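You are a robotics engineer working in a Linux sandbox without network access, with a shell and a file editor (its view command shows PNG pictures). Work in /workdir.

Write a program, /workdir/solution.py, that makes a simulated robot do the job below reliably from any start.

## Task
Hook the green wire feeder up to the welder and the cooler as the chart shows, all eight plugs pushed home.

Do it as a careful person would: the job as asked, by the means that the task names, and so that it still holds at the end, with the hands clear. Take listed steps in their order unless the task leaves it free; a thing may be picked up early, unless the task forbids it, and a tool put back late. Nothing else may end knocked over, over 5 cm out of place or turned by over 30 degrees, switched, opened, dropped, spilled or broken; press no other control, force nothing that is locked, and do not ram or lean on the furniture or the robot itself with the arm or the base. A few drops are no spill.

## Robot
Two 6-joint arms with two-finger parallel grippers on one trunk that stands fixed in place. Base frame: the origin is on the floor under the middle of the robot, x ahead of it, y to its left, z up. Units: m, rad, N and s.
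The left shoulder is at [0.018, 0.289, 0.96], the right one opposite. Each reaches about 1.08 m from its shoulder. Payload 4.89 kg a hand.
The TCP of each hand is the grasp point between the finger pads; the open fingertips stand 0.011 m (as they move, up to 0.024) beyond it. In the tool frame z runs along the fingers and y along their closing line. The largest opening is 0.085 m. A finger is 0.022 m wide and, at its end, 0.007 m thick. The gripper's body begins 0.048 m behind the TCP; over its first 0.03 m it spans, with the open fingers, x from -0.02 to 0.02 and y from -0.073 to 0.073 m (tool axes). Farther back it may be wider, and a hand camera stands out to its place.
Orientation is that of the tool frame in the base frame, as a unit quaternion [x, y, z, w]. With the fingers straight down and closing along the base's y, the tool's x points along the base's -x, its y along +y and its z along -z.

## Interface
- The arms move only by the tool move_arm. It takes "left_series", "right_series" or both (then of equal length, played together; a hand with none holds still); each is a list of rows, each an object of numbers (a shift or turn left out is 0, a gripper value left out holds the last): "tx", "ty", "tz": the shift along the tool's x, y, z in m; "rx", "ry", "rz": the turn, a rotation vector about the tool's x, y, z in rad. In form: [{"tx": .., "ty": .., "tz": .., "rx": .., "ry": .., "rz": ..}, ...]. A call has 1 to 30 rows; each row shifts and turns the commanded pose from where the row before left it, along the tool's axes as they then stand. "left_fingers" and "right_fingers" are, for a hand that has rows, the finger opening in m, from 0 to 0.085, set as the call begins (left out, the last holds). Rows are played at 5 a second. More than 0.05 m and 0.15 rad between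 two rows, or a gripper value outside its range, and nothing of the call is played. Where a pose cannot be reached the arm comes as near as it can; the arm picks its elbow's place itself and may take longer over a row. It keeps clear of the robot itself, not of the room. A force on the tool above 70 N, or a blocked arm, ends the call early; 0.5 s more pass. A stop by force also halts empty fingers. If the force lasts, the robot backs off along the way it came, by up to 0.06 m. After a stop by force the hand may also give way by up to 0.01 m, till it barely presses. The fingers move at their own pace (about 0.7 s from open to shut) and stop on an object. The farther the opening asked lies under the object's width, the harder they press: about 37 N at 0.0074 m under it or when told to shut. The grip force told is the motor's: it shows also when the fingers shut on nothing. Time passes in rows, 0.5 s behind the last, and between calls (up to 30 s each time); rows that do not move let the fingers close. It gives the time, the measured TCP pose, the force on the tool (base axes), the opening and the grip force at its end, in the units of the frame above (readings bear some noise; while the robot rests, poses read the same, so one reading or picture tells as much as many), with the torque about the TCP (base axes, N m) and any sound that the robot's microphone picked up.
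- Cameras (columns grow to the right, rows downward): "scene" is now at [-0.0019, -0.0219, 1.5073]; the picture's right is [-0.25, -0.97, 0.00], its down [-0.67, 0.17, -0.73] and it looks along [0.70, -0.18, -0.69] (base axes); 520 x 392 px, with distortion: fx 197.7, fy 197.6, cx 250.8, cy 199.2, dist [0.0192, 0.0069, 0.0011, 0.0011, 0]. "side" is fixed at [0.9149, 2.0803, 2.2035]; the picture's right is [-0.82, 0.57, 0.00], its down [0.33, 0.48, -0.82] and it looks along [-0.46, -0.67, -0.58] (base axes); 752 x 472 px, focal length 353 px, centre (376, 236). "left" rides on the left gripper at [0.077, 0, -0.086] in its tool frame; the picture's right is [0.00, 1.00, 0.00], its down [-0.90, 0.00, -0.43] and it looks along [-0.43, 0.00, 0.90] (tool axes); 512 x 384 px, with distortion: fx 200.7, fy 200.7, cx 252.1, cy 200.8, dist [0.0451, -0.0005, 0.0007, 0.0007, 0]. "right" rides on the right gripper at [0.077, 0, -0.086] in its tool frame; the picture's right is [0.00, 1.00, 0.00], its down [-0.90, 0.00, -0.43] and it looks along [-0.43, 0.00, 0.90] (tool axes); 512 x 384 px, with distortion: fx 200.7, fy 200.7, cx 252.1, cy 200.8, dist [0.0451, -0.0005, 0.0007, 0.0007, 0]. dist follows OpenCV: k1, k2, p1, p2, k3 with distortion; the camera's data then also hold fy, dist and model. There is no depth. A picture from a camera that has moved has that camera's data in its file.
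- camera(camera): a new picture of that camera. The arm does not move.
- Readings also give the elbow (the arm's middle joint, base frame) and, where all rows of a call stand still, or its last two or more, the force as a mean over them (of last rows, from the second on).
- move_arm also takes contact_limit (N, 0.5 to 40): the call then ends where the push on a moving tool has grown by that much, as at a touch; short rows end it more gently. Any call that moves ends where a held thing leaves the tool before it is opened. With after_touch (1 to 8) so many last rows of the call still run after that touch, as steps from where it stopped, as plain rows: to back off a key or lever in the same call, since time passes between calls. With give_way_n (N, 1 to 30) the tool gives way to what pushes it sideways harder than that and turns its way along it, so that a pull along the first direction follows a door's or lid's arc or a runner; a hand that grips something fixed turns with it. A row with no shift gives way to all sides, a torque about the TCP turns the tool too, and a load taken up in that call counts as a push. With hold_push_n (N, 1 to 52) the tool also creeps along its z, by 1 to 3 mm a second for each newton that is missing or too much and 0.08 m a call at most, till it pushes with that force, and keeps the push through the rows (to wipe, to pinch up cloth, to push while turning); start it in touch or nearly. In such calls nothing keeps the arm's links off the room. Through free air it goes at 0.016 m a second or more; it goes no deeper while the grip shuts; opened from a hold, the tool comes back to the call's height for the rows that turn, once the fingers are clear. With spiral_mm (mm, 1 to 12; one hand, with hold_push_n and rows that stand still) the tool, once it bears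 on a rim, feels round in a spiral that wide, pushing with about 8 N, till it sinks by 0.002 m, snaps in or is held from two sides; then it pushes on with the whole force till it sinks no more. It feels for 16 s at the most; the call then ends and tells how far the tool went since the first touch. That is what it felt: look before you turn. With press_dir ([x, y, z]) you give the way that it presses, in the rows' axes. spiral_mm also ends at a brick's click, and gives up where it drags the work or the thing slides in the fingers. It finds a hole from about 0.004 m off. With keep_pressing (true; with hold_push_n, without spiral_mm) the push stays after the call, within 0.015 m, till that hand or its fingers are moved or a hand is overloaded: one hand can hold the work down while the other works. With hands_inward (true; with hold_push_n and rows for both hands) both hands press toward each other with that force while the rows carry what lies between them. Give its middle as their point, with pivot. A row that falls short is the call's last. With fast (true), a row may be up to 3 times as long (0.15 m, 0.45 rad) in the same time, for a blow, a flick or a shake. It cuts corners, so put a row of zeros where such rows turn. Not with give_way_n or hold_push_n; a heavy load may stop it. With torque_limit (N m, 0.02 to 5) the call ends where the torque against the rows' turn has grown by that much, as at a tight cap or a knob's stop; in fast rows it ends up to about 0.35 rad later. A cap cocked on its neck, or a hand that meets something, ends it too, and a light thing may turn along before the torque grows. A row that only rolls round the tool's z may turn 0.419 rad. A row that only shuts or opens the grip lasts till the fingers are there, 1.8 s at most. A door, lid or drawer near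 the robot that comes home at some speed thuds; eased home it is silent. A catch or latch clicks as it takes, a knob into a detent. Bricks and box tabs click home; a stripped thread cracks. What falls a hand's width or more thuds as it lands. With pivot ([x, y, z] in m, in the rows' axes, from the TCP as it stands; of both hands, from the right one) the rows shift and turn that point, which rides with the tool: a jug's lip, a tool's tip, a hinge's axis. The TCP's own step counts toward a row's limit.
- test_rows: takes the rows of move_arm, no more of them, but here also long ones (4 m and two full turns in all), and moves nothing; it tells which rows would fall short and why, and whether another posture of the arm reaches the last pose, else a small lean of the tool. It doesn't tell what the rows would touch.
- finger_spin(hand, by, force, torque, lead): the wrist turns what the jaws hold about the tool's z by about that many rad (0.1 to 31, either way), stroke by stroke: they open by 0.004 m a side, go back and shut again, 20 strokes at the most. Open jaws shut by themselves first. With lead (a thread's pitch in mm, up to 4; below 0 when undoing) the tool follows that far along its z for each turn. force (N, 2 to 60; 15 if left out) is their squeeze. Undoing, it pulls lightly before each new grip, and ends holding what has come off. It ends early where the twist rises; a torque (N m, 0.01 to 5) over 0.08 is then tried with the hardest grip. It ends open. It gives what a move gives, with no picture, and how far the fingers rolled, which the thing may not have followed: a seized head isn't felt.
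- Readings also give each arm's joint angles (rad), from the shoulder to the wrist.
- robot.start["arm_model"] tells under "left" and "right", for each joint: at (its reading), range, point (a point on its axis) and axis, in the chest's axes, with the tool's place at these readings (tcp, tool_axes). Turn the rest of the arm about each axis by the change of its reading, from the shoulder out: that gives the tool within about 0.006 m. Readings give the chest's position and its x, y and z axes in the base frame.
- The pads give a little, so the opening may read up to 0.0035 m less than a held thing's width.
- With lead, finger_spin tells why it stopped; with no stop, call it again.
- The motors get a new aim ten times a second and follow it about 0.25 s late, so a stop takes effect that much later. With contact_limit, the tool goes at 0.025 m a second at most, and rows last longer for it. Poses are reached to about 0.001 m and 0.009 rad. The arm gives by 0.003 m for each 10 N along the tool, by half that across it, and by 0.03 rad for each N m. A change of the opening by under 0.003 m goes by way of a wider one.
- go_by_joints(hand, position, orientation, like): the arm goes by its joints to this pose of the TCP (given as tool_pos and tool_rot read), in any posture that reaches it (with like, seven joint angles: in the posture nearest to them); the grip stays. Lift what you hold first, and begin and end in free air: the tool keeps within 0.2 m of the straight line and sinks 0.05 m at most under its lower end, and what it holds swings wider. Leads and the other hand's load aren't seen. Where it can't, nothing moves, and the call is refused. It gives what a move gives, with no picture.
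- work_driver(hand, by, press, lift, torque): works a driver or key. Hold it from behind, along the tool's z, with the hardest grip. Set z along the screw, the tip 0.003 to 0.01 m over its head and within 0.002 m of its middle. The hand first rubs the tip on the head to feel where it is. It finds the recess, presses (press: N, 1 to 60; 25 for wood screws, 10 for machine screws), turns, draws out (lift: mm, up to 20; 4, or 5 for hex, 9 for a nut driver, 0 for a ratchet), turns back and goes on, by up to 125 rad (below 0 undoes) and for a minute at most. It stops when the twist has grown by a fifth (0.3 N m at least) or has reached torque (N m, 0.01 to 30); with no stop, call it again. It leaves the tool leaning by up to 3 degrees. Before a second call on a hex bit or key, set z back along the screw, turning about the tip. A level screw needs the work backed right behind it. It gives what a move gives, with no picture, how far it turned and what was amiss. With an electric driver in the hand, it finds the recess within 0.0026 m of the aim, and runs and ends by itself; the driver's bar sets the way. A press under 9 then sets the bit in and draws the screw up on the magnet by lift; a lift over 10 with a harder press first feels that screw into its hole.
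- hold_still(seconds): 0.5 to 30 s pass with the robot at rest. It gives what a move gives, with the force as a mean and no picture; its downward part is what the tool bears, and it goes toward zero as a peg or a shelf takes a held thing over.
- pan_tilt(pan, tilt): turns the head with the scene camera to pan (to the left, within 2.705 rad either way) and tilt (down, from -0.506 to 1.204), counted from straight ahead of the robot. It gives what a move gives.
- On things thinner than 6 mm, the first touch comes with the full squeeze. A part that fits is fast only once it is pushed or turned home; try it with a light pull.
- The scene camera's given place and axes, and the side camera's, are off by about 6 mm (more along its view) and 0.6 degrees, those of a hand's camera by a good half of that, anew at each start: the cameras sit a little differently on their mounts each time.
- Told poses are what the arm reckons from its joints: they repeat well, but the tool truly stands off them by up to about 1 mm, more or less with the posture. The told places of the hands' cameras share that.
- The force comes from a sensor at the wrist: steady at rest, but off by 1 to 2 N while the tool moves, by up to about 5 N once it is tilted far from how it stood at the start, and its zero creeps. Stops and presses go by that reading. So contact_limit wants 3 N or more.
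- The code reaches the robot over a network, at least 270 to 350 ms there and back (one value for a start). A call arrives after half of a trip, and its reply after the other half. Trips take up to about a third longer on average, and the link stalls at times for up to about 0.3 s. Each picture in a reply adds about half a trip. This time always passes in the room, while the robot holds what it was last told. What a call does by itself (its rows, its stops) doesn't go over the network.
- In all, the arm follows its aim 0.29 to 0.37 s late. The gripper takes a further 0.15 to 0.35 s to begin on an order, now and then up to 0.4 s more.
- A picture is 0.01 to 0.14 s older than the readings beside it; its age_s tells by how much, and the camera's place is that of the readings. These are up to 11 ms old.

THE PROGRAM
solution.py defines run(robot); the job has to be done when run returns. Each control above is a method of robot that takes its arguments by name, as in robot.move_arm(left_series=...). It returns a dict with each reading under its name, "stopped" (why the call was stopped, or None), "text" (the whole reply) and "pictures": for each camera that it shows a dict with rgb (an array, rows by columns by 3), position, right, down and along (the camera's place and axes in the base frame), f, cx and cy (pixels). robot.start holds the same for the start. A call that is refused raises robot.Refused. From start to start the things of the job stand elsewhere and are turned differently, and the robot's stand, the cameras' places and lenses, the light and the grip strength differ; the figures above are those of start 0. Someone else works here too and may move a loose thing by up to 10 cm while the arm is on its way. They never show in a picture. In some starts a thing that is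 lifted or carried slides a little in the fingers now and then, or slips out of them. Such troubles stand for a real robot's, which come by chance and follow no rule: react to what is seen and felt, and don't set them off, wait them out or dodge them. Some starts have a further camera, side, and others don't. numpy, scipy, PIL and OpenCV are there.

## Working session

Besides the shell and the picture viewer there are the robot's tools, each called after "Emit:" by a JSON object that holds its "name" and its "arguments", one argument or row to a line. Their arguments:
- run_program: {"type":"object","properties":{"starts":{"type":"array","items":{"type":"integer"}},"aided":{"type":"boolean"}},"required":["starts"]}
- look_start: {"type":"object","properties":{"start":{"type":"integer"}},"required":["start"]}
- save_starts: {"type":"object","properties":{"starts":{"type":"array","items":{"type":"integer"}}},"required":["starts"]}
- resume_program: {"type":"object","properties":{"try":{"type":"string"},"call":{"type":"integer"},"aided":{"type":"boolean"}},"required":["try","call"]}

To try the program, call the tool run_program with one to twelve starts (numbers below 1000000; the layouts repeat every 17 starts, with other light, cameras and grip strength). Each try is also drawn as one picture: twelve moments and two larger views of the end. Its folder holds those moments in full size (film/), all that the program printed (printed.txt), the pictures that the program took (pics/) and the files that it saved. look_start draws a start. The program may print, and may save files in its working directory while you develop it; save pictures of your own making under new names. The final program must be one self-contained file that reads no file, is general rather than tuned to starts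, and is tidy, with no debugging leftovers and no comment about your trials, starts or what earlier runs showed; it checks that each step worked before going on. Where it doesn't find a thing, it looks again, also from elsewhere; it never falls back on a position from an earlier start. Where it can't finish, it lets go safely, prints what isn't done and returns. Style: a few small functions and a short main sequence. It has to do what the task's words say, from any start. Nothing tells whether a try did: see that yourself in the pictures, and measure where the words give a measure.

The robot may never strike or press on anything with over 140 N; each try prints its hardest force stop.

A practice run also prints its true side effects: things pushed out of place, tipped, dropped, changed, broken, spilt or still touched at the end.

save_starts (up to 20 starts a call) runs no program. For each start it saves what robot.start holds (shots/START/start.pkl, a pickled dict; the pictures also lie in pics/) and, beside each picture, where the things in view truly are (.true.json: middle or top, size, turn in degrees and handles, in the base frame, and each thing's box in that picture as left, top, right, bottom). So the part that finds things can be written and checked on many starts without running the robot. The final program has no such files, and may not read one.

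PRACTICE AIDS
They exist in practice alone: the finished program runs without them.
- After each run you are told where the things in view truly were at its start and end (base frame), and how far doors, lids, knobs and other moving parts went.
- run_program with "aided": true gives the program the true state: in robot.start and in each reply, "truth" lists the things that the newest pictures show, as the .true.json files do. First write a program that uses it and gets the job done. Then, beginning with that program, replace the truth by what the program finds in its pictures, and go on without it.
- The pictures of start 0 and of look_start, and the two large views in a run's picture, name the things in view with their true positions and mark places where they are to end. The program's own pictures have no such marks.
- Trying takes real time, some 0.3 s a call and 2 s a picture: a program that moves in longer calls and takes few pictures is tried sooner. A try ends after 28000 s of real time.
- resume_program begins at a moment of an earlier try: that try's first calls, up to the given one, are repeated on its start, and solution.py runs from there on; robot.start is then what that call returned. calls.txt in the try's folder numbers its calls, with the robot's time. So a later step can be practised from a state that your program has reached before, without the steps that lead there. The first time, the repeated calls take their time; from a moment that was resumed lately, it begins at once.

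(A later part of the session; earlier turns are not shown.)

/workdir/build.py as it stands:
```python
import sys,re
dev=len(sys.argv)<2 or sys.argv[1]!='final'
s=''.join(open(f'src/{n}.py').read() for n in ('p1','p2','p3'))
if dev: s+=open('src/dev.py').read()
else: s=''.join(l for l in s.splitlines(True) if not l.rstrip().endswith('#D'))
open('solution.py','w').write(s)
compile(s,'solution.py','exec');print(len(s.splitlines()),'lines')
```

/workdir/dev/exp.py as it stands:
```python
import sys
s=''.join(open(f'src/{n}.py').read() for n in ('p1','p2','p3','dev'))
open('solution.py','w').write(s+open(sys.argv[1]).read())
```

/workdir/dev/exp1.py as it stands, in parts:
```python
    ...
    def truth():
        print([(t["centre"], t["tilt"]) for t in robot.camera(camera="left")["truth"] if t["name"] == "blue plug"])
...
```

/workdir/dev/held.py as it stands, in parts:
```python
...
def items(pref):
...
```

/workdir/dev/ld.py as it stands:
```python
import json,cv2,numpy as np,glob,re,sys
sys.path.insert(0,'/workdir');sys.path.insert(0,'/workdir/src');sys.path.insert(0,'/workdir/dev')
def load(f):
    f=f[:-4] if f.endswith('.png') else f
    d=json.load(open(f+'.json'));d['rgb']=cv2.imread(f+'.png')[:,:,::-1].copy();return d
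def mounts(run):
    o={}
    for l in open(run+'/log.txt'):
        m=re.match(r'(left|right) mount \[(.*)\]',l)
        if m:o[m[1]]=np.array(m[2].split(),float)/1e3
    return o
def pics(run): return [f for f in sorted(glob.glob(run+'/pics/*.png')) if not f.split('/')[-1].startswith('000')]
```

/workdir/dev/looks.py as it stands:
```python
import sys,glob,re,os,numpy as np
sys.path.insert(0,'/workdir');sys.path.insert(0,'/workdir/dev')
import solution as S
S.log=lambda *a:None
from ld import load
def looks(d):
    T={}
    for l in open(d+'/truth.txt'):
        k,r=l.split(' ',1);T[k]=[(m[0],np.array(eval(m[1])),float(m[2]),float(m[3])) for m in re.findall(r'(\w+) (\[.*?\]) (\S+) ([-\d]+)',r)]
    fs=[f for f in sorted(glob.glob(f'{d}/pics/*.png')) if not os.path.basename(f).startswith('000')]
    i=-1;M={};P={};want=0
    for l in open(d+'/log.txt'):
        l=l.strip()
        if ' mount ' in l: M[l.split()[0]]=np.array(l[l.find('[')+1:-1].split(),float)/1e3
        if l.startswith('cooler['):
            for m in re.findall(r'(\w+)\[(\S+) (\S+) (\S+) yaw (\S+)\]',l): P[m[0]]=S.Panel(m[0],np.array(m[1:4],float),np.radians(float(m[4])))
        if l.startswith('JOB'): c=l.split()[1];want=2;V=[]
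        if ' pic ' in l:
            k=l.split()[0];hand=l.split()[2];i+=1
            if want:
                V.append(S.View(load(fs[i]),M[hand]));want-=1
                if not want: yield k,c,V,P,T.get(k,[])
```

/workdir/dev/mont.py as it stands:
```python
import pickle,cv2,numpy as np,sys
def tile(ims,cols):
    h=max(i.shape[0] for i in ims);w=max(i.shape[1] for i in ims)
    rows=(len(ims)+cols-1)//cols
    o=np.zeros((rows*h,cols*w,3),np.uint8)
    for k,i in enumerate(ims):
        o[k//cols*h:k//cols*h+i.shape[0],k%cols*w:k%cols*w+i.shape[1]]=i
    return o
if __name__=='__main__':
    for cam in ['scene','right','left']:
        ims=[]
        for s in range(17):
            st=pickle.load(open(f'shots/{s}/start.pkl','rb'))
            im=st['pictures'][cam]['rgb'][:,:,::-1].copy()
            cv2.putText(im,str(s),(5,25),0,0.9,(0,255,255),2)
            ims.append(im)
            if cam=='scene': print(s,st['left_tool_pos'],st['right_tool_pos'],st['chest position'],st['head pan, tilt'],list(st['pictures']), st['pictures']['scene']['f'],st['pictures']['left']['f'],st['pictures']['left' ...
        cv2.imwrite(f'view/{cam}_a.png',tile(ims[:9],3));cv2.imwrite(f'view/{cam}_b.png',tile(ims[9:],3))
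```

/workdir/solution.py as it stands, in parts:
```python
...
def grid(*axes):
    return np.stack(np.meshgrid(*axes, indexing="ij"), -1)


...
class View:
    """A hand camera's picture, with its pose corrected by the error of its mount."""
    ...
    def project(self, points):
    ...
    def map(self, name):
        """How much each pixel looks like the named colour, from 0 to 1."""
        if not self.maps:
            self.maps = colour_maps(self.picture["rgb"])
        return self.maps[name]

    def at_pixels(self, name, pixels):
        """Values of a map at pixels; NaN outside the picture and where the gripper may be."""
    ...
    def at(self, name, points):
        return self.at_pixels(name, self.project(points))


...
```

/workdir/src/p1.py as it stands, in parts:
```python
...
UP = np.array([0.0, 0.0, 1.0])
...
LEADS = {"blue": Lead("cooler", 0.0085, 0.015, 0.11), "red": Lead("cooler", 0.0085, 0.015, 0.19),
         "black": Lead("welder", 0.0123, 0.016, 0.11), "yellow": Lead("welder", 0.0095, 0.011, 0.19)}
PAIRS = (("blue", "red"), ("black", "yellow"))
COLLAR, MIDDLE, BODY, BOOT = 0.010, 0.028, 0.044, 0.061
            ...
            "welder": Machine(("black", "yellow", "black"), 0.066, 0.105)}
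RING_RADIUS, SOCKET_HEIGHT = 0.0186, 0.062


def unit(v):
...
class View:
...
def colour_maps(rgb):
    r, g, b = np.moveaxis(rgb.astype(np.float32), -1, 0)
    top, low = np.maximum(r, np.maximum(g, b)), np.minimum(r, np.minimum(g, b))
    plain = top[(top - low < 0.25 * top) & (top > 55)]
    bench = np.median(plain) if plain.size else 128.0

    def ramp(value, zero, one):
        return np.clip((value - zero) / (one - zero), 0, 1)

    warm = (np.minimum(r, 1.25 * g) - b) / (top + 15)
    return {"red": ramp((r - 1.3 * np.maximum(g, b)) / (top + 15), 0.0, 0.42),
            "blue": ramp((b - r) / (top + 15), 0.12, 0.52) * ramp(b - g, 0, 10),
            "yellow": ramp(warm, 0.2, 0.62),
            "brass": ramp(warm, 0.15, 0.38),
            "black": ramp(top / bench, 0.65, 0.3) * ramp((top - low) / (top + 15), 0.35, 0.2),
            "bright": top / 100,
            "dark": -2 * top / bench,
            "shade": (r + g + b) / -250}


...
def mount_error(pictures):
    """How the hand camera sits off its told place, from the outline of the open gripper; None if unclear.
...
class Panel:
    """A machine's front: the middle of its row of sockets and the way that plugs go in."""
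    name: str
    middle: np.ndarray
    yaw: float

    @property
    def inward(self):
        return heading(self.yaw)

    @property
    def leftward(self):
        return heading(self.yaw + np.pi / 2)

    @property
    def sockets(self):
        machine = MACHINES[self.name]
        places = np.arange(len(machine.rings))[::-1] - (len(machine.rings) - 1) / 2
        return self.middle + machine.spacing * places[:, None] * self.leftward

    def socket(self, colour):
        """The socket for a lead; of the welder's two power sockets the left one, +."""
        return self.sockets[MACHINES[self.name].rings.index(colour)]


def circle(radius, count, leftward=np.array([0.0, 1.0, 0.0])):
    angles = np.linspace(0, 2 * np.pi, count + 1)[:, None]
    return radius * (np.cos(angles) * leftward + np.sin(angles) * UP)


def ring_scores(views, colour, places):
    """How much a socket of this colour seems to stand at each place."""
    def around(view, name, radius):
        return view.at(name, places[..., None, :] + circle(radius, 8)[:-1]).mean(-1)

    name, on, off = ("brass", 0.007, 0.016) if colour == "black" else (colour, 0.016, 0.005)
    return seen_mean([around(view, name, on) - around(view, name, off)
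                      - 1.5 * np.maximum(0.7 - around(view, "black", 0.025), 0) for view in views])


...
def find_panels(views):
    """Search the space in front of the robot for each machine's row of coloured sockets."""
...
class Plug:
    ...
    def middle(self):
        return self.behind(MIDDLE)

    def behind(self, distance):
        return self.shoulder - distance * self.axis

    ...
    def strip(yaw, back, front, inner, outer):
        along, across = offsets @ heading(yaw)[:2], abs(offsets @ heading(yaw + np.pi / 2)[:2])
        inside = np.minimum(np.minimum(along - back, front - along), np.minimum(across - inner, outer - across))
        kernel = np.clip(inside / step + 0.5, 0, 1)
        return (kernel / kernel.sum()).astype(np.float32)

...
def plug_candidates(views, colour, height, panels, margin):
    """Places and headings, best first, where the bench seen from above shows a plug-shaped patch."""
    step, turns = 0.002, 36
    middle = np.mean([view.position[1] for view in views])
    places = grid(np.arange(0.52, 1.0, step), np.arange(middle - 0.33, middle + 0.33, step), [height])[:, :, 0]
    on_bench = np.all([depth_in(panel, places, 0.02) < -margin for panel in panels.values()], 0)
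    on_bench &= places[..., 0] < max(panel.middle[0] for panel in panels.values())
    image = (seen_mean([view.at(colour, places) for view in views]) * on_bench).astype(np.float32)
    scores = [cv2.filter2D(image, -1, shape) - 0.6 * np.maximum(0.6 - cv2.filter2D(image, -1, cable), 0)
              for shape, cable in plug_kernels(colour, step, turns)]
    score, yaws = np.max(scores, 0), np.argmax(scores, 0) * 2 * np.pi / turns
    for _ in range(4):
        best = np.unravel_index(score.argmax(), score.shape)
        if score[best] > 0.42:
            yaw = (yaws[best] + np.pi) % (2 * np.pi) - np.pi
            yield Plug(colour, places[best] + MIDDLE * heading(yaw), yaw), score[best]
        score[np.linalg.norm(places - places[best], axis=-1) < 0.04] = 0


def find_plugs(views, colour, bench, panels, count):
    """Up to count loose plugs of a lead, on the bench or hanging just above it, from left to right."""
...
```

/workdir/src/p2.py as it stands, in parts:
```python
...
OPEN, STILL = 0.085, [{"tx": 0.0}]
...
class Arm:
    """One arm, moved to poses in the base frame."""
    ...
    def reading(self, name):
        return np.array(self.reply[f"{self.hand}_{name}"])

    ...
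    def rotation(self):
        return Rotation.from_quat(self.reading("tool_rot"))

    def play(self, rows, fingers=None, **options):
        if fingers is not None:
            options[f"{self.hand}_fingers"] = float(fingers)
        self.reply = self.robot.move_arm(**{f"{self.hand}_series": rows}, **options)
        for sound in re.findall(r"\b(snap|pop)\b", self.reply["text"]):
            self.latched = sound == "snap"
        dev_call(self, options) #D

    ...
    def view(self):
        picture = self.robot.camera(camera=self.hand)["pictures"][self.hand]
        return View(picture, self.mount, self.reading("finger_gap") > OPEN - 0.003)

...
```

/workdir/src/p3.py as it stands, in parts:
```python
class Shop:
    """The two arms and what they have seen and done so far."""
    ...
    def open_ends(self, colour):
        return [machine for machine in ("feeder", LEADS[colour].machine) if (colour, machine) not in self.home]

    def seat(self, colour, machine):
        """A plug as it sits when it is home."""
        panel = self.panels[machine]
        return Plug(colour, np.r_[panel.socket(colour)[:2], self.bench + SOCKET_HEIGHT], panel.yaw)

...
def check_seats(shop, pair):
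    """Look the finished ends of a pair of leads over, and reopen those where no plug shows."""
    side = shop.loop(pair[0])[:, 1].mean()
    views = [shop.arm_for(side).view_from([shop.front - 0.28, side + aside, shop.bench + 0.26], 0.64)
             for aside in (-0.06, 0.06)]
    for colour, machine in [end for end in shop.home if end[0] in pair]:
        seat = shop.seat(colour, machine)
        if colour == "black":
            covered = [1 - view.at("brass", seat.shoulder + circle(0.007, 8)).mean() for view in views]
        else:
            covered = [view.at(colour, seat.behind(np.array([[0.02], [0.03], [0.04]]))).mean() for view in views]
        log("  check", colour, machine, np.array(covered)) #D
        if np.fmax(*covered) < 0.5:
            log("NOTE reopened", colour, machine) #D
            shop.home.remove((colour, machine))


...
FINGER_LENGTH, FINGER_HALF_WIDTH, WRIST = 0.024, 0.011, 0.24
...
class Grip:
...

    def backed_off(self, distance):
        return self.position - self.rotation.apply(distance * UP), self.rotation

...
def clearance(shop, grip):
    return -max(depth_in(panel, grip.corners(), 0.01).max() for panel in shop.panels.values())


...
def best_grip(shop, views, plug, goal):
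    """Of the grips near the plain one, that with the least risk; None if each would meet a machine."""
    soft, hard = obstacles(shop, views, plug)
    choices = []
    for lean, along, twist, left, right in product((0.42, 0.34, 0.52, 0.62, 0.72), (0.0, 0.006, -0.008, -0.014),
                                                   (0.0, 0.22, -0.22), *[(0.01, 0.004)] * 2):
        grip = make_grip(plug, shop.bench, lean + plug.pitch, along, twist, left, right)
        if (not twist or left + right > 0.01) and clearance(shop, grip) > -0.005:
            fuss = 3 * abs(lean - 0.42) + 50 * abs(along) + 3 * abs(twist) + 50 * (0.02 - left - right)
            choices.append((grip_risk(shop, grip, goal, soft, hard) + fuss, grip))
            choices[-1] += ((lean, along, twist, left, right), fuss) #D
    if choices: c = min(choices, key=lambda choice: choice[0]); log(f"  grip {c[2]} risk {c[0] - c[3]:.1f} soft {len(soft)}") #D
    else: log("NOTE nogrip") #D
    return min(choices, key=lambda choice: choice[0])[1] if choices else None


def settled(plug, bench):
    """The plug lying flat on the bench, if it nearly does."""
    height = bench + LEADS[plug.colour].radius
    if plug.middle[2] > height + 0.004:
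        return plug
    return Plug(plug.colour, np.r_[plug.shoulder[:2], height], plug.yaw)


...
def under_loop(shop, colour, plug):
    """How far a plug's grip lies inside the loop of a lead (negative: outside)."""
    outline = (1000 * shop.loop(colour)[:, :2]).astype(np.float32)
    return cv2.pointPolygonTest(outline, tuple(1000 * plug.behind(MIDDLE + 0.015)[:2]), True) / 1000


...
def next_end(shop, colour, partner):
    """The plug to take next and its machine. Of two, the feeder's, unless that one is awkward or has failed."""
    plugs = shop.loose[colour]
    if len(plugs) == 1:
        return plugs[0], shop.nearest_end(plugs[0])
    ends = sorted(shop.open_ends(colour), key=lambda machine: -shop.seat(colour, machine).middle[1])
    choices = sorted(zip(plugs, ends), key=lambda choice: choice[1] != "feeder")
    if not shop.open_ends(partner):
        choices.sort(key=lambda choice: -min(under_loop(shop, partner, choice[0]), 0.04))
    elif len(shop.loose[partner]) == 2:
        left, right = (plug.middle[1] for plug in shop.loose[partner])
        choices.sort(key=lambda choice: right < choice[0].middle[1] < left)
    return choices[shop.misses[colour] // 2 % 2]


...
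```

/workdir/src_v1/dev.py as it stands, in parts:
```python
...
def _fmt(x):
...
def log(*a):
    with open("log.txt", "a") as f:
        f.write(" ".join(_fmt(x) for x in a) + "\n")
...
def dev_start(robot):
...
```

View /workdir/view/a.png

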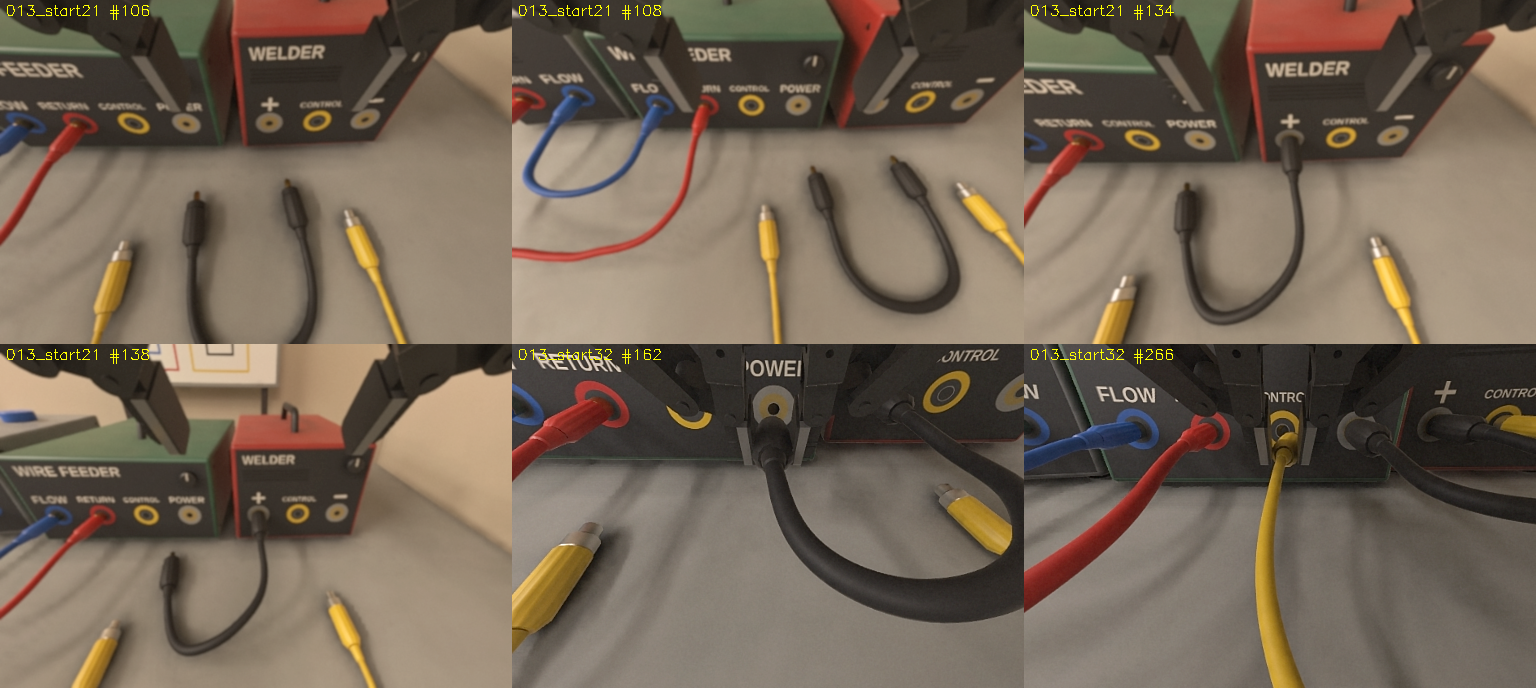

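Emit:
{"name": "save_starts", "arguments": {
  "starts": [200,201,202,203,204,205,206,207,208,209,210,211,212,213,214,215,216,217,218,219]
}}

```text
shots/200: start.pkl, pics/000_scene.true.json, pics/000_right.true.json, pics/000_left.true.json, pics/000_side.true.json
shots/201: start.pkl, pics/000_scene.true.json, pics/000_right.true.json, pics/000_left.true.json, pics/000_side.true.json
shots/202: start.pkl, pics/000_scene.true.json, pics/000_right.true.json, pics/000_left.true.json, pics/000_side.true.json
shots/203: start.pkl, pics/000_scene.true.json, pics/000_right.true.json, pics/000_left.true.json, pics/000_side.true.json
shots/204: start.pkl, pics/000_scene.true.json, pics/000_right.true.json, pics/000_left.true.json, pics/000_side.true.json
shots/205: start.pkl, pics/000_scene.true.json, pics/000_right.true.json, pics/000_left.true.json, pics/000_side.true.json
shots/206: start.pkl, pics/000_scene.true.json, pics/000_right.true.json, pics/000_left.true.json, pics/000_side.true.json
shots/207: start.pkl, pics/000_scene.true.json, pics/000_right.true.json, pics/000_left.true.json, pics/000_side.true.json
shots/208: start.pkl, pics/000_scene.true.json, pics/000_right.true.json, pics/000_left.true.json, pics/000_side.true.json
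shots/209: start.pkl, pics/000_scene.true.json, pics/000_right.true.json, pics/000_left.true.json, pics/000_side.true.json
shots/210: start.pkl, pics/000_scene.true.json, pics/000_right.true.json, pics/000_left.true.json, pics/000_side.true.json
shots/211: start.pkl, pics/000_scene.true.json, pics/000_right.true.json, pics/000_left.true.json, pics/000_side.true.json
shots/212: start.pkl, pics/000_scene.true.json, pics/000_right.true.json, pics/000_left.true.json, pics/000_side.true.json
shots/213: start.pkl, pics/000_scene.true.json, pics/000_right.true.json, pics/000_left.true.json, pics/000_side.true.json
shots/214: start.pkl, pics/000_scene.true.json, pics/000_right.true.json, pics/000_left.true.json, pics/000_side.true.json
shots/215: start.pkl, pics/000_scene.true.json, pics/000_right.true.json, pics/000_left.true.json, pics/000_side.true.json
shots/216: start.pkl, pics/000_scene.true.json, pics/000_right.true.json, pics/000_left.true.json, pics/000_side.true.json
shots/217: start.pkl, pics/000_scene.true.json, pics/000_right.true.json, pics/000_left.true.json, pics/000_side.true.json
shots/218: start.pkl, pics/000_scene.true.json, pics/000_right.true.json, pics/000_left.true.json, pics/000_side.true.json
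shots/219: start.pkl, pics/000_scene.true.json, pics/000_right.true.json, pics/000_left.true.json, pics/000_side.true.json
```

Emit:
{"name": "save_starts", "arguments": {
  "starts": [220,221,222,223,224,225,226,227,228,229,230,231,232,233,234,235,236,237,238,21]
}}

```text
shots/220: start.pkl, pics/000_scene.true.json, pics/000_right.true.json, pics/000_left.true.json, pics/000_side.true.json
shots/221: start.pkl, pics/000_scene.true.json, pics/000_right.true.json, pics/000_left.true.json, pics/000_side.true.json
shots/222: start.pkl, pics/000_scene.true.json, pics/000_right.true.json, pics/000_left.true.json, pics/000_side.true.json
shots/223: start.pkl, pics/000_scene.true.json, pics/000_right.true.json, pics/000_left.true.json, pics/000_side.true.json
shots/224: start.pkl, pics/000_scene.true.json, pics/000_right.true.json, pics/000_left.true.json, pics/000_side.true.json
shots/225: start.pkl, pics/000_scene.true.json, pics/000_right.true.json, pics/000_left.true.json, pics/000_side.true.json
shots/226: start.pkl, pics/000_scene.true.json, pics/000_right.true.json, pics/000_left.true.json, pics/000_side.true.json
shots/227: start.pkl, pics/000_scene.true.json, pics/000_right.true.json, pics/000_left.true.json, pics/000_side.true.json
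shots/228: start.pkl, pics/000_scene.true.json, pics/000_right.true.json, pics/000_left.true.json, pics/000_side.true.json
shots/229: start.pkl, pics/000_scene.true.json, pics/000_right.true.json, pics/000_left.true.json, pics/000_side.true.json
shots/230: start.pkl, pics/000_scene.true.json, pics/000_right.true.json, pics/000_left.true.json, pics/000_side.true.json
shots/231: start.pkl, pics/000_scene.true.json, pics/000_right.true.json, pics/000_left.true.json, pics/000_side.true.json
shots/232: start.pkl, pics/000_scene.true.json, pics/000_right.true.json, pics/000_left.true.json, pics/000_side.true.json
shots/233: start.pkl, pics/000_scene.true.json, pics/000_right.true.json, pics/000_left.true.json, pics/000_side.true.json
shots/234: start.pkl, pics/000_scene.true.json, pics/000_right.true.json, pics/000_left.true.json, pics/000_side.true.json
shots/235: start.pkl, pics/000_scene.true.json, pics/000_right.true.json, pics/000_left.true.json, pics/000_side.true.json
shots/236: start.pkl, pics/000_scene.true.json, pics/000_right.true.json, pics/000_left.true.json, pics/000_side.true.json
shots/237: start.pkl, pics/000_scene.true.json, pics/000_right.true.json, pics/000_left.true.json, pics/000_side.true.json
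shots/238: start.pkl, pics/000_scene.true.json, pics/000_right.true.json, pics/000_left.true.json, pics/000_side.true.json
shots/21: start.pkl, pics/000_scene.true.json, pics/000_right.true.json, pics/000_left.true.json, pics/000_side.true.json
```

```bash
cd /workdir && cat > dev/st2.py <<'E'
import sys,glob,re,numpy as np
R={}
for d in sorted(sum((glob.glob(f'runs/{a}*') for a in sys.argv[1:]),[])):
    T={}
    for l in open(d+'/truth.txt'):
        k,r=l.split(' ',1);T[k]=[(m[0],np.array(eval(m[1])),float(m[2]),float(m[3])) for m in re.findall(r'(\w+) (\[.*?\]) (\S+) ([-\d]+)',r)]
    for l in open(d+'/log.txt'):
        l=l.strip()
        if ' pic ' in l: k=l.split()[0]
        if l.startswith('refit'):
            m=re.search(r'(\w+)\[(\S+) (\S+) (\S+) yaw (\S+) pitch (\S+)\]',l);c=np.array(m.groups()[1:4],float)
            t=[t for t in T[k] if t[0]==m[1] and np.linalg.norm(t[1]-c)<0.015]
            if t: R.setdefault(m[1],[]).append((*(c-t[0][1])*1e3,float(m[5])-t[0][2],float(m[6])+t[0][3],t[0][3]))
for c,r in R.items():
    r=np.array(r);print(c,len(r),'mean',r.mean(0).round(1),'sd',r.std(0).round(1),'pitch err range',r[:,4].min(),r[:,4].max(),'true pitches',sorted(set(r[:,5].astype(int).tolist())))
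E
python dev/st2.py 009 010 012; ls shots/200 shots/200/pics; python -c "
import json;d=json.load(open('/workdir/shots/200/pics/000_right.true.json'));print(str(d)[:600])"
```

```text
blue 51 mean [-1.5  0.4  0.3 -0.2 -4.9  0.2] sd [1.3 0.8 1.  1.9 1.9 0.5] pitch err range -10.0 0.0 true pitches [0, 1, 2]
red 39 mean [-0.6  0.1  1.1 -0.1  0.7  0.2] sd [0.9 0.7 0.8 0.7 1.9 1.3] pitch err range -4.0 5.0 true pitches [0, 8]
black 50 mean [-0.9  0.4 -0.5  0.3 -0.9  2.7] sd [1.3 0.9 1.  1.1 1.4 4.9] pitch err range -5.0 2.0 true pitches [0, 1, 2, 5, 13]
yellow 46 mean [-1.3  0.1  0.9 -0.5  3.3  0. ] sd [1.1 0.9 1.2 2.1 2.4 0. ] pitch err range -1.0 8.0 true pitches [0]
shots/200:
pics
start.pkl

shots/200/pics:
000_left.json
000_left.png
000_left.true.json
000_right.json
000_right.png
000_right.true.json
000_scene.json
000_scene.png
000_scene.true.json
000_side.json
000_side.png
000_side.true.json
{'time_s': 0.0, 'things': [{'name': 'black power lead', 'centre': [0.702, -0.361, 0.747], 'corners': [[0.751, -0.299, 0.752], [0.678, -0.32, 0.745], [0.682, -0.404, 0.745], [0.756, -0.419, 0.752]], 'top_z': 0.752, 'box': [223, 213, 271, 244]}, {'name': 'black plug', 'centre': [0.788, -0.298, 0.752], 'size': [0.025, 0.025, 0.077], 'yaw': -88.0, 'tilt': 90, 'foot_top_z': [0.74, 0.765], 'box': [264, 242, 273, 264]}, {'name': 'black plug', 'centre': [0.792, -0.418, 0.752], 'size': [0.025, 0.025, 0.077], 'yaw': -88.0, 'tilt': 90, 'foot_top_z': [0.74, 0.765], 'box': [222, 243, 232, 265]}, {'name': '
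```

```bash
cd /workdir && cat > dev/col.py <<'E'
from ld import *
import solution as S
from mont import tile
rows=[];ims=[]
for s in [21]+list(range(200,239))+list(range(17)):
  for h in ('left','right'):
    p=load(f'shots/{s}/pics/000_{h}');T=json.load(open(f'shots/{s}/pics/000_{h}.true.json'))['things']
    v=S.View(p);rgb=p['rgb'].astype(float)
    g=S.grid(np.arange(0.63,0.86,0.005),np.arange(-0.5,0.2,0.005),[0.74]).reshape(-1,3)
    px=v.project(g);ok=np.isfinite(v.at_pixels('red',px));px=px[ok].round().astype(int)
    bench=np.median(rgb[px[:,1],px[:,0]],0)
    top,low=rgb.max(-1),rgb.min(-1);pl=(top-low<0.25*top)&(top>55)
    o={}
    for t in T:
        if 'plug' in t['name']:
            l,tp,r,b=t['box'];l=max(l,0);tp=max(tp,0);c=rgb[tp:b,l:r].reshape(-1,3);n=t['name'].split()[0]
            if len(c)<60 or not np.isfinite(v.at('red',np.array([t['centre']]))[0]):continue
            key={'black':c.max(1),'red':c[:,1]/(c[:,0]+9),'blue':c[:,0]/(c[:,2]+9),'yellow':c[:,2]/(c[:,1]+9)}[n]
            o[n]=np.median(c[np.argsort(key)[:len(c)//4]],0)
    rows.append((s,h,bench,np.median(top[pl]),o,np.median(rgb[pl],0)))
B=np.array([r[2] for r in rows]);np.set_printoptions(precision=2,suppress=True)
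pc=lambda x:np.percentile(x,[0,5,50,95,100],axis=0).T
print('bench',pc(B.max(1)),'r/g',pc(B[:,0]/B[:,1]),'b/g',pc(B[:,2]/B[:,1]),'est/true',pc(np.array([r[3] for r in rows])/B.max(1)))
for n in S.LEADS:
    C=np.array([r[4][n]/r[2] for r in rows if n in r[4]]);print(n,len(C));print(pc(C))
for r in sorted([r for r in rows if 'black' in r[4]],key=lambda r:-(r[4]['black']/r[2]).max())[:8]: print(r[0],r[1],r[2],r[3],r[4]['black'],r[5])
print([ (r[2],r[3],r[4].get('black')) for r in rows[:2]])
E
python dev/col.py; python - <<'E'
import sys;sys.path.insert(0,'/workdir/dev')
from looks import *
for k,c,V,P,T in looks('/workdir/runs/013_start21'):
    if k=='#108':
        for v in V:
            rgb=v.picture['rgb'].astype(float);top,low=rgb.max(-1),rgb.min(-1);pl=(top-low<0.25*top)&(top>55)
            print(np.median(top[pl]),pl.mean())
            for t in T:
                if t[0]=='black':
                    u,w=v.project(t[1]).round().astype(int);print(rgb[w,u-3:u+4].tolist(),rgb[w,u+25],v.map('black')[w,u])
E
```

```text
101.0 0.014088948567708334
[[29.0, 23.0, 17.0], [28.0, 22.0, 17.0], [30.0, 23.0, 17.0], [33.0, 26.0, 20.0], [37.0, 30.0, 24.0], [41.0, 34.0, 29.0], [42.0, 35.0, 30.0]] [122. 107.  89.] 0.48746648
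[[34.0, 28.0, 22.0], [36.0, 30.0, 23.0], [39.0, 32.0, 25.0], [45.0, 38.0, 31.0], [52.0, 44.0, 37.0], [56.0, 48.0, 42.0], [58.0, 50.0, 43.0]] [107.  94.  78.] 0.45434538
162.0 0.09393819173177083
[[39.0, 31.0, 25.0], [43.0, 35.0, 28.0], [50.0, 43.0, 35.0], [57.0, 48.0, 40.0], [60.0, 51.0, 43.0], [62.0, 52.0, 45.0], [62.0, 52.0, 45.0]] [133. 116.  97.] 0.6467764
[[53.0, 45.0, 38.0], [54.0, 45.0, 38.0], [58.0, 50.0, 42.0], [61.0, 53.0, 45.0], [63.0, 54.0, 46.0], [62.0, 53.0, 45.0], [61.0, 52.0, 44.0]] [114. 100.  83.] 0.72647655Traceback (most recent call last):
  File "/workdir/dev/col.py", line 16, in <module>
    l,tp,r,b=t['box'];l=max(l,0);tp=max(tp,0);c=rgb[tp:b,l:r].reshape(-1,3);n=t['name'].split()[0]
             ~^^^^^^^
KeyError: 'box'
```

```bash
cd /workdir && sed -i "s/if 'plug' in t\['name'\]:/if 'plug' in t['name'] and 'box' in t:/" dev/col.py && python dev/col.py
```

```text
bench [104.   112.3  142.   165.35 175.  ] r/g [1.01 1.03 1.08 1.13 1.17] b/g [0.84 0.87 0.91 0.96 0.97] est/true [0.82 0.84 0.94 1.01 1.05]
blue 81
[[0.22 0.24 0.35 0.44 0.51]
 [0.33 0.39 0.59 0.72 0.78]
 [0.62 0.75 1.16 1.37 1.45]]
red 94
[[0.63 0.73 1.08 1.28 1.31]
 [0.18 0.21 0.32 0.4  0.48]
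 [0.16 0.19 0.28 0.36 0.46]]
black 81
[[0.2  0.21 0.24 0.29 0.33]
 [0.18 0.19 0.22 0.28 0.32]
 [0.15 0.17 0.21 0.27 0.32]]
yellow 94
[[1.14 1.21 1.34 1.57 1.66]
 [0.91 0.97 1.1  1.33 1.41]
 [0.27 0.3  0.36 0.45 0.49]]
7 left [156. 142. 129.] 154.0 [51. 46. 41.] [133. 141. 132.]
0 left [117. 113. 110.] 106.0 [35. 35. 34.] [104. 104.  95.]
229 right [125. 116. 103.] 116.0 [37.5 33.  28. ] [105. 107.  96.]
238 left [137. 123. 112.] 137.0 [41. 36. 32.] [117. 124. 125.]
219 right [140. 127. 110.] 135.0 [41. 36. 30.] [134. 123. 108.]
1 right [104.  96.  91.] 95.0 [30. 27. 24.] [92. 88. 82.]
202 right [147. 139. 122.] 141.0 [42.  37.5 31. ] [140. 132. 116.]
204 left [119. 104.  93.] 124.0 [34. 29. 25.] [112. 113. 111.]
[(array([144., 137., 123.]), np.float64(137.0), None), (array([161., 140., 118.]), np.float64(162.0), array([43., 35., 26.]))]
```

```bash
cd /workdir && python - <<'E'
p=open('src/p1.py').read()
def rep(a,b):
    global p
    assert a in p,a
    p=p.replace(a,b)
rep('''    r, g, b = np.moveaxis(rgb.astype(np.float32), -1, 0)
    top, low = np.maximum(r, np.maximum(g, b)), np.minimum(r, np.minimum(g, b))
    plain = top[(top - low < 0.25 * top) & (top > 55)]
    bench = np.median(plain) if plain.size else 128.0
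''','''    """Maps of the colours that matter, after the grey of the bench has been brought to BENCH_GREY."""
    pixels = rgb[::3, ::3].reshape(-1, 3).astype(np.float32) + 1
    plain = pixels[np.ptp(pixels, axis=1) < 0.36 * pixels.max(1)]
    level = np.median(plain[plain[:, 1] >= plain[:, 1].mean(), 1])
    rgb = (rgb * BENCH_GREY / (level * np.median(plain / plain[:, 1:2], 0))).astype(np.float32)
    r, g, b = np.moveaxis(rgb, -1, 0)
    top, low, bench = rgb.max(-1), rgb.min(-1), BENCH_GREY.max()
''')
rep('''RING_RADIUS, SOCKET_HEIGHT = 0.0186, 0.062
''','''RING_RADIUS, SOCKET_HEIGHT = 0.0186, 0.062
BENCH_GREY = np.array([145.0, 134.0, 122.0])
''')
open('src/p1.py','w').write(p)
p=open('src/p3.py').read()
rep('''    height = bench + LEADS[plug.colour].radius
    if plug.middle[2] > height + 0.004:
        return plug
    return Plug(plug.colour, np.r_[plug.shoulder[:2], height], plug.yaw)
''','''    height = bench + LEADS[plug.colour].radius
    if plug.middle[2] < height + 0.004 and abs(plug.pitch) < (0.09 if plug.colour == "black" else 0.2):
        return Plug(plug.colour, np.r_[plug.shoulder[:2], height], plug.yaw)
    return replace(plug, shoulder=plug.shoulder + max(height - plug.shoulder[2], 0) * UP)
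''')
rep('''    """The plug lying flat on the bench, if it nearly does."""''','''    """The plug lying flat on the bench if it nearly does, and in no case sunk into it."""''')
rep('''    def backed_off(self''','''    @property
    def bite(self):
        """The length along which the pads hold the plug's body."""
        half = FINGER_HALF_WIDTH / np.cos(self.lean)
        return min((FINGER_LENGTH - self.depth) / np.sin(self.lean), half) + min(BODY - self.reach, half)

    def backed_off(self''')
rep('''        if (not twist or left + right > 0.01) and clearance(shop, grip) > -0.005:
            fuss = 3 * abs(lean - 0.42) + 50 * abs(along) + 3 * abs(twist) + 50 * (0.02 - left - right)
''','''        if (not twist or left + right > 0.01) and grip.bite > 0.007 and clearance(shop, grip) > -0.005:
            fuss = (3 * abs(lean - 0.42) + 3 * abs(twist) + 50 * (abs(along) + 0.02 - left - right)
                    + 200 * max(0, 0.013 - grip.bite))
''')
rep('''    if not shop.open_ends(partner):
        choices.sort(key=lambda choice: -min(under_loop(shop, partner, choice[0]), 0.04))
    elif len(shop.loose[partner]) == 2:
''','''    if (colour, partner) in PAIRS and not shop.open_ends(partner):
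        choices.sort(key=lambda choice: -min(under_loop(shop, partner, choice[0]), 0.04))
    elif (colour, partner) in PAIRS and len(shop.loose[partner]) == 2:
''')
open('src/p3.py','w').write(p)
E
python build.py; cat > dev/t10.py <<'E'
from looks import *
for d in ('013_start21','013_start18','012_start7','013_start29'):
    fs=[f for f in sorted(glob.glob(f'runs/{d}/pics/*.png')) if 'left' in f or 'right' in f]
    o={}
    for f in fs[:24]:
        rgb=load(f)['rgb'];pixels = rgb[::3, ::3].reshape(-1, 3).astype(np.float32) + 1
        plain = pixels[np.ptp(pixels, axis=1) < 0.36 * pixels.max(1)]
        level = np.median(plain[plain[:, 1] >= plain[:, 1].mean(), 1]);c=np.median(plain / plain[:, 1:2], 0)
        o.setdefault(f[-8:-4],[]).append(f'{level:.0f}/{c[0]*100:.0f}/{c[2]*100:.0f}')
    for k in o: print(d,k,*o[k][:11])
for d in ('013_start21','013_start18'):
  for k,c,V,P,T in looks('runs/'+d):
    if int(k[1:])>200: break
    bench=np.median([p.middle[2] for p in P.values()])-S.SOCKET_HEIGHT
    S.log=lambda *a:print(k,a[0],S._fmt(a[1])) if 'lift 0.0 ' in a[0] else 0
    S.find_plugs(V,c,bench,P,2)
E
python dev/t10.py
```

```text
971 lines
013_start21 left 130/89/87 143/92/89 160/102/90 152/103/89
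013_start21 ight 126/112/82 121/114/82 122/115/82 129/114/83 112/114/83 132/113/84 147/113/84 139/113/84 125/114/83 126/114/84 118/114/84
013_start18 left 134/103/88 137/106/90 159/108/90 145/109/90 161/107/91 143/108/91 135/108/90 127/108/90 142/108/91 126/109/90 133/108/90
013_start18 ight 134/110/86 108/112/88 127/114/88 121/113/88 133/112/90 161/111/91 134/111/89 140/111/90 143/111/91
012_start7 left 145/103/89 132/105/89 144/107/90 144/107/90 151/106/91 142/107/91 143/106/91 132/106/91 137/107/90 126/107/90 148/106/91
012_start7 ight 134/108/86 114/107/88 128/109/88 124/108/89 126/108/90 110/108/90 127/107/90 121/108/90 110/108/90 119/108/90 107/107/91
013_start29 left 115/91/89 118/102/92 134/104/93 121/104/92 123/104/93
013_start29 ight 124/102/91 109/101/94 112/103/93 117/103/94 116/102/96 132/101/97 121/101/95 135/101/97 106/102/96 122/102/96 106/102/96
#24    cand lift 0.0 score 0.86 share 0.94 blue[0.8285 -0.0274 0.7478 yaw -24 pitch -10]
#24    cand lift 0.0 score 0.79 share 0.94 blue[0.7713 -0.1327 0.7473 yaw -30 pitch -5]
#44    cand lift 0.0 score 0.78 share 1.00 blue[0.8518 -0.0200 0.7470 yaw 12 pitch -5]
#64    cand lift 0.0 score 0.84 share 1.00 red[0.7943 -0.2153 0.7505 yaw -2 pitch 4]
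#64    cand lift 0.0 score 0.84 share 1.00 red[0.8081 0.0331 0.7492 yaw -3 pitch 0]
#84    cand lift 0.0 score 0.82 share 1.00 red[0.8095 0.0375 0.7498 yaw 6 pitch 5]
#108    cand lift 0.0 score 0.65 share 0.97 black[0.7977 -0.4999 0.7515 yaw 5 pitch -7]
#108    cand lift 0.0 score 0.57 share 0.86 black[0.7804 -0.3808 0.7510 yaw 7 pitch -8]
#112    cand lift 0.0 score 0.63 share 1.00 black[0.7977 -0.4998 0.7516 yaw 4 pitch -7]
#112    cand lift 0.0 score 0.55 share 1.00 black[0.7802 -0.3806 0.7513 yaw 7 pitch -6]
#116    cand lift 0.0 score 0.65 share 0.97 black[0.7981 -0.5000 0.7508 yaw 5 pitch -7]
#116    cand lift 0.0 score 0.58 share 0.78 black[0.7795 -0.3805 0.7519 yaw 10 pitch -5]
#136    cand lift 0.0 score 0.55 share 0.83 black[0.8308 -0.3445 0.7404 yaw 16 pitch 2]
#152    cand lift 0.0 score 0.48 share 0.89 black[0.8235 -0.3438 0.7516 yaw 17 pitch -3]
#156    cand lift 0.0 score 0.52 share 0.97 black[0.8244 -0.3437 0.7509 yaw 15 pitch -6]
#160    cand lift 0.0 score 0.54 share 0.83 black[0.8245 -0.3435 0.7508 yaw 16 pitch -6]
#176    cand lift 0.0 score 0.50 share 0.94 black[0.8248 -0.3438 0.7502 yaw 16 pitch -5]
#180    cand lift 0.0 score 0.54 share 0.81 black[0.8244 -0.3431 0.7510 yaw 18 pitch -6]
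#184    cand lift 0.0 score 0.47 share 0.89 black[0.8246 -0.3435 0.7503 yaw 17 pitch -3]
#188    cand lift 0.0 score 0.85 share 0.69 yellow[0.7249 -0.3134 0.7520 yaw 11 pitch 2]
#188    cand lift 0.0 score 0.78 share 0.73 yellow[0.7586 -0.5672 0.7494 yaw 10 pitch 1]
#24    cand lift 0.0 score 0.84 share 0.97 red[0.8429 -0.0467 0.7498 yaw 10 pitch 4]
#24    cand lift 0.0 score 0.80 share 0.97 red[0.7945 0.2130 0.7483 yaw 16 pitch 1]
#46    cand lift 0.0 score 0.77 share 0.94 red[0.8448 -0.0515 0.7521 yaw 16 pitch 5]
#66    cand lift 0.0 score 0.79 share 0.89 blue[0.7497 0.0297 0.7493 yaw -1 pitch -7]
#66    cand lift 0.0 score 0.59 share 0.72 blue[0.7492 -0.0912 0.7447 yaw -5 pitch -16]
#86    cand lift 0.0 score 0.81 share 0.97 blue[0.8563 -0.0337 0.7501 yaw -9 pitch -5]
#114    cand lift 0.0 score 0.74 share 0.97 black[0.7739 -0.2476 0.7522 yaw -12 pitch -4]
#114    cand lift 0.0 score 0.58 share 0.97 black[0.7509 -0.3661 0.7514 yaw -14 pitch -6]
#134    cand lift 0.0 score 0.65 share 1.00 black[0.7721 -0.3660 0.7495 yaw -47 pitch -1]
#154    cand lift 0.0 score 0.83 share 0.72 yellow[0.7324 -0.1558 0.7526 yaw 2 pitch 6]
#154    cand lift 0.0 score 0.79 share 0.81 yellow[0.7397 -0.4081 0.7525 yaw 4 pitch 3]
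#174    cand lift 0.0 score 0.85 share 0.67 yellow[0.7410 -0.4093 0.7533 yaw -16 pitch -4]
```

```bash
cd /workdir && cat > dev/t11.py <<'E'
from looks import *
from multiprocessing import Pool
RAMPS=[(0.65,0.3),(0.7,0.4),(0.65,0.45),(0.75,0.45),(0.75,0.55)]
def one(d):
    R=[];n=0
    for k,c,V,P,T in looks(d):
        if c!='black': continue
        n+=1
        if n>4: break
        bench=np.median([p.middle[2] for p in P.values()])-S.SOCKET_HEIGHT
        tr=[t for t in T if t[0]=='black' and t[1][2]<0.77]
        for i,(a,b) in enumerate(RAMPS):
            for v in V:
                top=v.map('bright')*100/145
                if i==0: v.sat=np.where(top<0.6,v.maps['black']/np.maximum(np.clip((top-.65)/(-.35),0,1),1e-3),1)
                v.maps['black']=(np.clip((top-a)/(b-a),0,1)*v.sat).astype('float32')
            C=list(S.plug_candidates(V,'black',bench+0.0123,P,0.004));ok=lambda g,t:np.linalg.norm(g.behind(0.0225)[:2]-t[1][:2])<0.012 and abs(np.degrees(g.yaw)-t[2])<25
            for t in tr: R.append((i,1,max([s for g,s in C if ok(g,t)],default=0.4)))
            R.append((i,0,max([s for g,s in C if not any(ok(g,t) for t in tr)],default=0.4)))
    return R
if __name__=='__main__':
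    ds=sorted(glob.glob('runs/01[23]*'))
    with Pool(2) as p: R=np.array(sum(p.map(one,ds),[]))
    for i,r in enumerate(RAMPS):
        print(r,'true',np.percentile(R[(R[:,0]==i)&(R[:,1]==1),2],[0,3,10,50]).round(2),'false',np.percentile(R[(R[:,0]==i)&(R[:,1]==0),2],[50,90,97,100]).round(2))
E
OMP_NUM_THREADS=1 timeout 550 python dev/t11.py
```

```text
(0.65, 0.3) true [0.52 0.53 0.56 0.65] false [0.4  0.4  0.42 0.49]
(0.7, 0.4) true [0.4  0.4  0.43 0.55] false [0.4  0.49 0.52 0.55]
(0.65, 0.45) true [0.4  0.4  0.46 0.61] false [0.4  0.52 0.56 0.58]
(0.75, 0.45) true [0.4 0.4 0.4 0.4] false [0.42 0.53 0.55 0.58]
(0.75, 0.55) true [0.4 0.4 0.4 0.4] false [0.47 0.57 0.6  0.64]
```

```bash
cd /workdir && sed -i 's/^RAMPS=.*/RAMPS=[(0.65,0.3),(0.6,0.35),(0.55,0.3),(0.55,0.38),(0.5,0.33),(0.58,0.25)]/' dev/t11.py && OMP_NUM_THREADS=1 timeout 550 python dev/t11.py
```

```text
(0.65, 0.3) true [0.52 0.53 0.56 0.65] false [0.4  0.4  0.42 0.49]
(0.6, 0.35) true [0.58 0.59 0.62 0.73] false [0.4  0.4  0.44 0.53]
(0.55, 0.3) true [0.58 0.59 0.63 0.74] false [0.4  0.4  0.4  0.49]
(0.55, 0.38) true [0.63 0.64 0.67 0.79] false [0.4  0.4  0.43 0.55]
(0.5, 0.33) true [0.58 0.61 0.67 0.79] false [0.4 0.4 0.4 0.5]
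(0.58, 0.25) true [0.52 0.55 0.58 0.68] false [0.4  0.4  0.4  0.43]
```

```bash
cd /workdir && python - <<'E'
p=open('src/p1.py').read()
def rep(a,b):
    global p
    assert a in p,a
    p=p.replace(a,b)
rep('''            "black": ramp(top / bench, 0.65, 0.3) * ramp((top - low) / (top + 15), 0.35, 0.2),
''','''            "black": ramp(top / bench, 0.55, 0.36) * grey,
            "panel": ramp(top / bench, 0.65, 0.33) * grey,
''')
rep('''    warm = (np.minimum(r, 1.25 * g) - b) / (top + 15)
''','''    warm = (np.minimum(r, 1.25 * g) - b) / (top + 15)
    grey = ramp((top - low) / (top + 15), 0.35, 0.2)
''')
rep('around(view, "black", 0.025)','around(view, "panel", 0.025)')
rep("if score[best] > 0.42:","if score[best] > 0.45:")
open('src/p1.py','w').write(p)
p=open('src/p3.py').read()
rep('''        if colour == "black":
            covered = [1 - view.at("brass", seat.shoulder + circle(0.007, 8)).mean() for view in views]
        else:
            covered = [view.at(colour, seat.behind(np.array([[0.02], [0.03], [0.04]]))).mean() for view in views]
''','''        if colour == "black":
            covered = [view.at("panel", seat.shoulder + circle(0.007, 8)).mean() for view in views]
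        else:
            covered = [view.at(colour, seat.behind(np.array([[0.02], [0.03], [0.04]]))).mean() for view in views]
''')
rep("if np.fmax(*covered) < 0.5:","if np.fmax(*covered) < 0.35:")
open('src/p3.py','w').write(p)
E
python build.py; cat > dev/t12.py <<'E'
from looks import *
from multiprocessing import Pool
def one(d):
    fs=[f for f in sorted(glob.glob(f'{d}/pics/*.png')) if not os.path.basename(f).startswith('000')]
    L=open(d+'/log.txt').read();V=[];o=d[5:];M={}
    for h,i in (('left',0),('right',3)):
        P=[load(f'{d}/pics/000_{h}.png')]+[load(f) for f in fs[i:i+3]]
        M[h]=e=S.mount_error(P);old=np.array(re.search(h+r' mount \[(.*)\]',L)[1].split(),float)
        o+=' m%.1f'%abs(e*1e3-old).max();V+=[S.View(p,e) for p in P[2:]]
    sh=[];S.log=lambda *a:sh.append(a[2])
    P=S.find_panels(V)
    for m in re.findall(r'(\w+)\[(\S+) (\S+) (\S+) yaw (\S+)\]',[l for l in L.splitlines() if l.startswith('cooler[')][0]):
        o+=' '+(str(((P[m[0]].middle-np.array(m[1:4],float))*1e3).round(1)) if m[0] in P else 'MISSING')
    o+=' share %.2f'%min(sh)
    class R: start={}
    shop=S.Shop(R);shop.panels=P
    cov=lambda V,m:np.fmax(*[v.at("panel",shop.seat('black',m).shoulder+S.circle(0.007,8)).mean() for v in V])
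    o+=' empty %.2f %.2f'%(cov(V[2:],'feeder'),cov(V[2:],'welder'))
    if '013' in d:
        W=[S.View(load(f),M['right']) for f in fs[-4:-2]];o+=' full %.2f %.2f'%(cov(W,'feeder'),cov(W,'welder'))
    return o
if __name__=='__main__':
    with Pool(2) as p: print('\n'.join(p.map(one,sorted(glob.glob('runs/01[23]*')))))
E
OMP_NUM_THREADS=1 timeout 550 python dev/t12.py
cat > dev/e1.py <<'E'

def run(robot):
    dev_start(robot)
    arm=Arm(robot,'right');arm.reply=robot.move_arm(right_series=STILL)
    rot=arm.rotation;side=rot.apply([0,1,0]);inward=np.cross(side,UP);pos=arm.position+0.0072*inward-0.0011*UP
    def tr():
        r=robot.camera(camera='right')
        P=[x for x in r['truth'] if 'black plug' in x['name'] and x['centre'][1]>-0.25][0]
        return f"plug {P['centre']} pitch {90-P['tilt']} yaw {P['yaw']+90}"
    log(tr())
    d=arm.rotation.inv().apply(inward).tolist()
    for dz in (0,-2,-2,-2):
        v=arm.rotation.inv().apply(UP*dz*1e-3/2)
        arm.play(2*[dict(tx=v[0],ty=v[1],tz=v[2])]+5*STILL,hold_push_n=22,press_dir=d)
        log(' dz',dz,(arm.position-pos)*1e3,arm.reading('contact_force'),arm.reading('wrist_torque'),arm.latched,tr())
E
python dev/exp.py dev/e1.py
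```

```text
973 lines
012_start1 m0.0 m0.0 [ 0. -0. -0.] [-0. -0.  0.] [ 0. -0. -0.] share 0.95 empty 0.00 0.00
012_start10 m0.0 m0.0 [-0.  0. -0.] [-0. -0.  0.] [-0. -0.  0.] share 0.99 empty 0.00 0.00
012_start12 m0.0 m0.0 [-0.  0. -0.] [-0. -0. -0.] [-0.1  0.   0. ] share 0.99 empty 0.00 0.00
012_start15 m0.0 m0.0 [-0.  0. -0.] [ 0. -0.  0.] [ 0.  0. -0.] share 0.97 empty 0.00 0.00
012_start2 m0.0 m0.0 [-0.  0.  0.] [ 0.  0. -0.] [-0. -0.  0.] share 0.83 empty 0.00 0.00
012_start3 m0.0 m0.0 [ 0. -0.  0.] [0. 0. 0.] [-0.  0. -0.] share 0.97 empty 0.00 0.00
012_start4 m0.0 m0.0 [ 0.  0. -0.] [ 0. -0. -0.] [0. 0. 0.] share 0.82 empty 0.00 0.00
012_start7 m0.0 m0.0 [-0. -0.  0.] [ 0. -0.  0.] [-0.  0. -0.] share 0.78 empty 0.00 0.00
013_start13 m0.1 m0.0 [-0. -0. -0.] [ 0.  0. -0.] [-0.  0. -0.] share 0.95 empty 0.00 0.00 full 0.79 0.79
013_start16 m0.0 m0.1 [-0. -0.  0.] [-0. -0.  0.] [0. 0. 0.] share 0.96 empty 0.00 0.00 full 0.93 0.80
013_start18 m0.0 m0.0 [-0.1  0.   0. ] [-0.  0.  0.] [-0. -0. -0.] share 0.71 empty 0.00 0.00 full 0.71 0.71
013_start21 m0.0 m0.1 [ 0.1  0.  -0. ] [-0.  0. -0.] [-0.1 -0.  -0. ] share 1.00 empty 0.00 0.00 full 0.00 0.72
013_start25 m0.1 m0.0 [-0.1 -0.   0.1] [ 0. -0. -0.] [-0.  0. -0.] share 0.89 empty 0.00 0.00 full 0.80 0.69
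013_start29 m0.0 m0.0 [-0. -0.  0.] [ 0. -0. -0.] [-0.1  0.   0. ] share 0.90 empty 0.00 0.00 full 1.00 0.99
013_start3 m0.0 m0.0 [-0. -0. -0.] [ 0. -0. -0.] [-0. -0.  0.] share 0.97 empty 0.00 0.00 full 0.99 0.99
013_start32 m0.0 m0.0 [ 0.  0. -0.] [-0. -0. -0.] [-0.  0.  0.] share 0.93 empty 0.00 0.00 full 0.64 0.71
```

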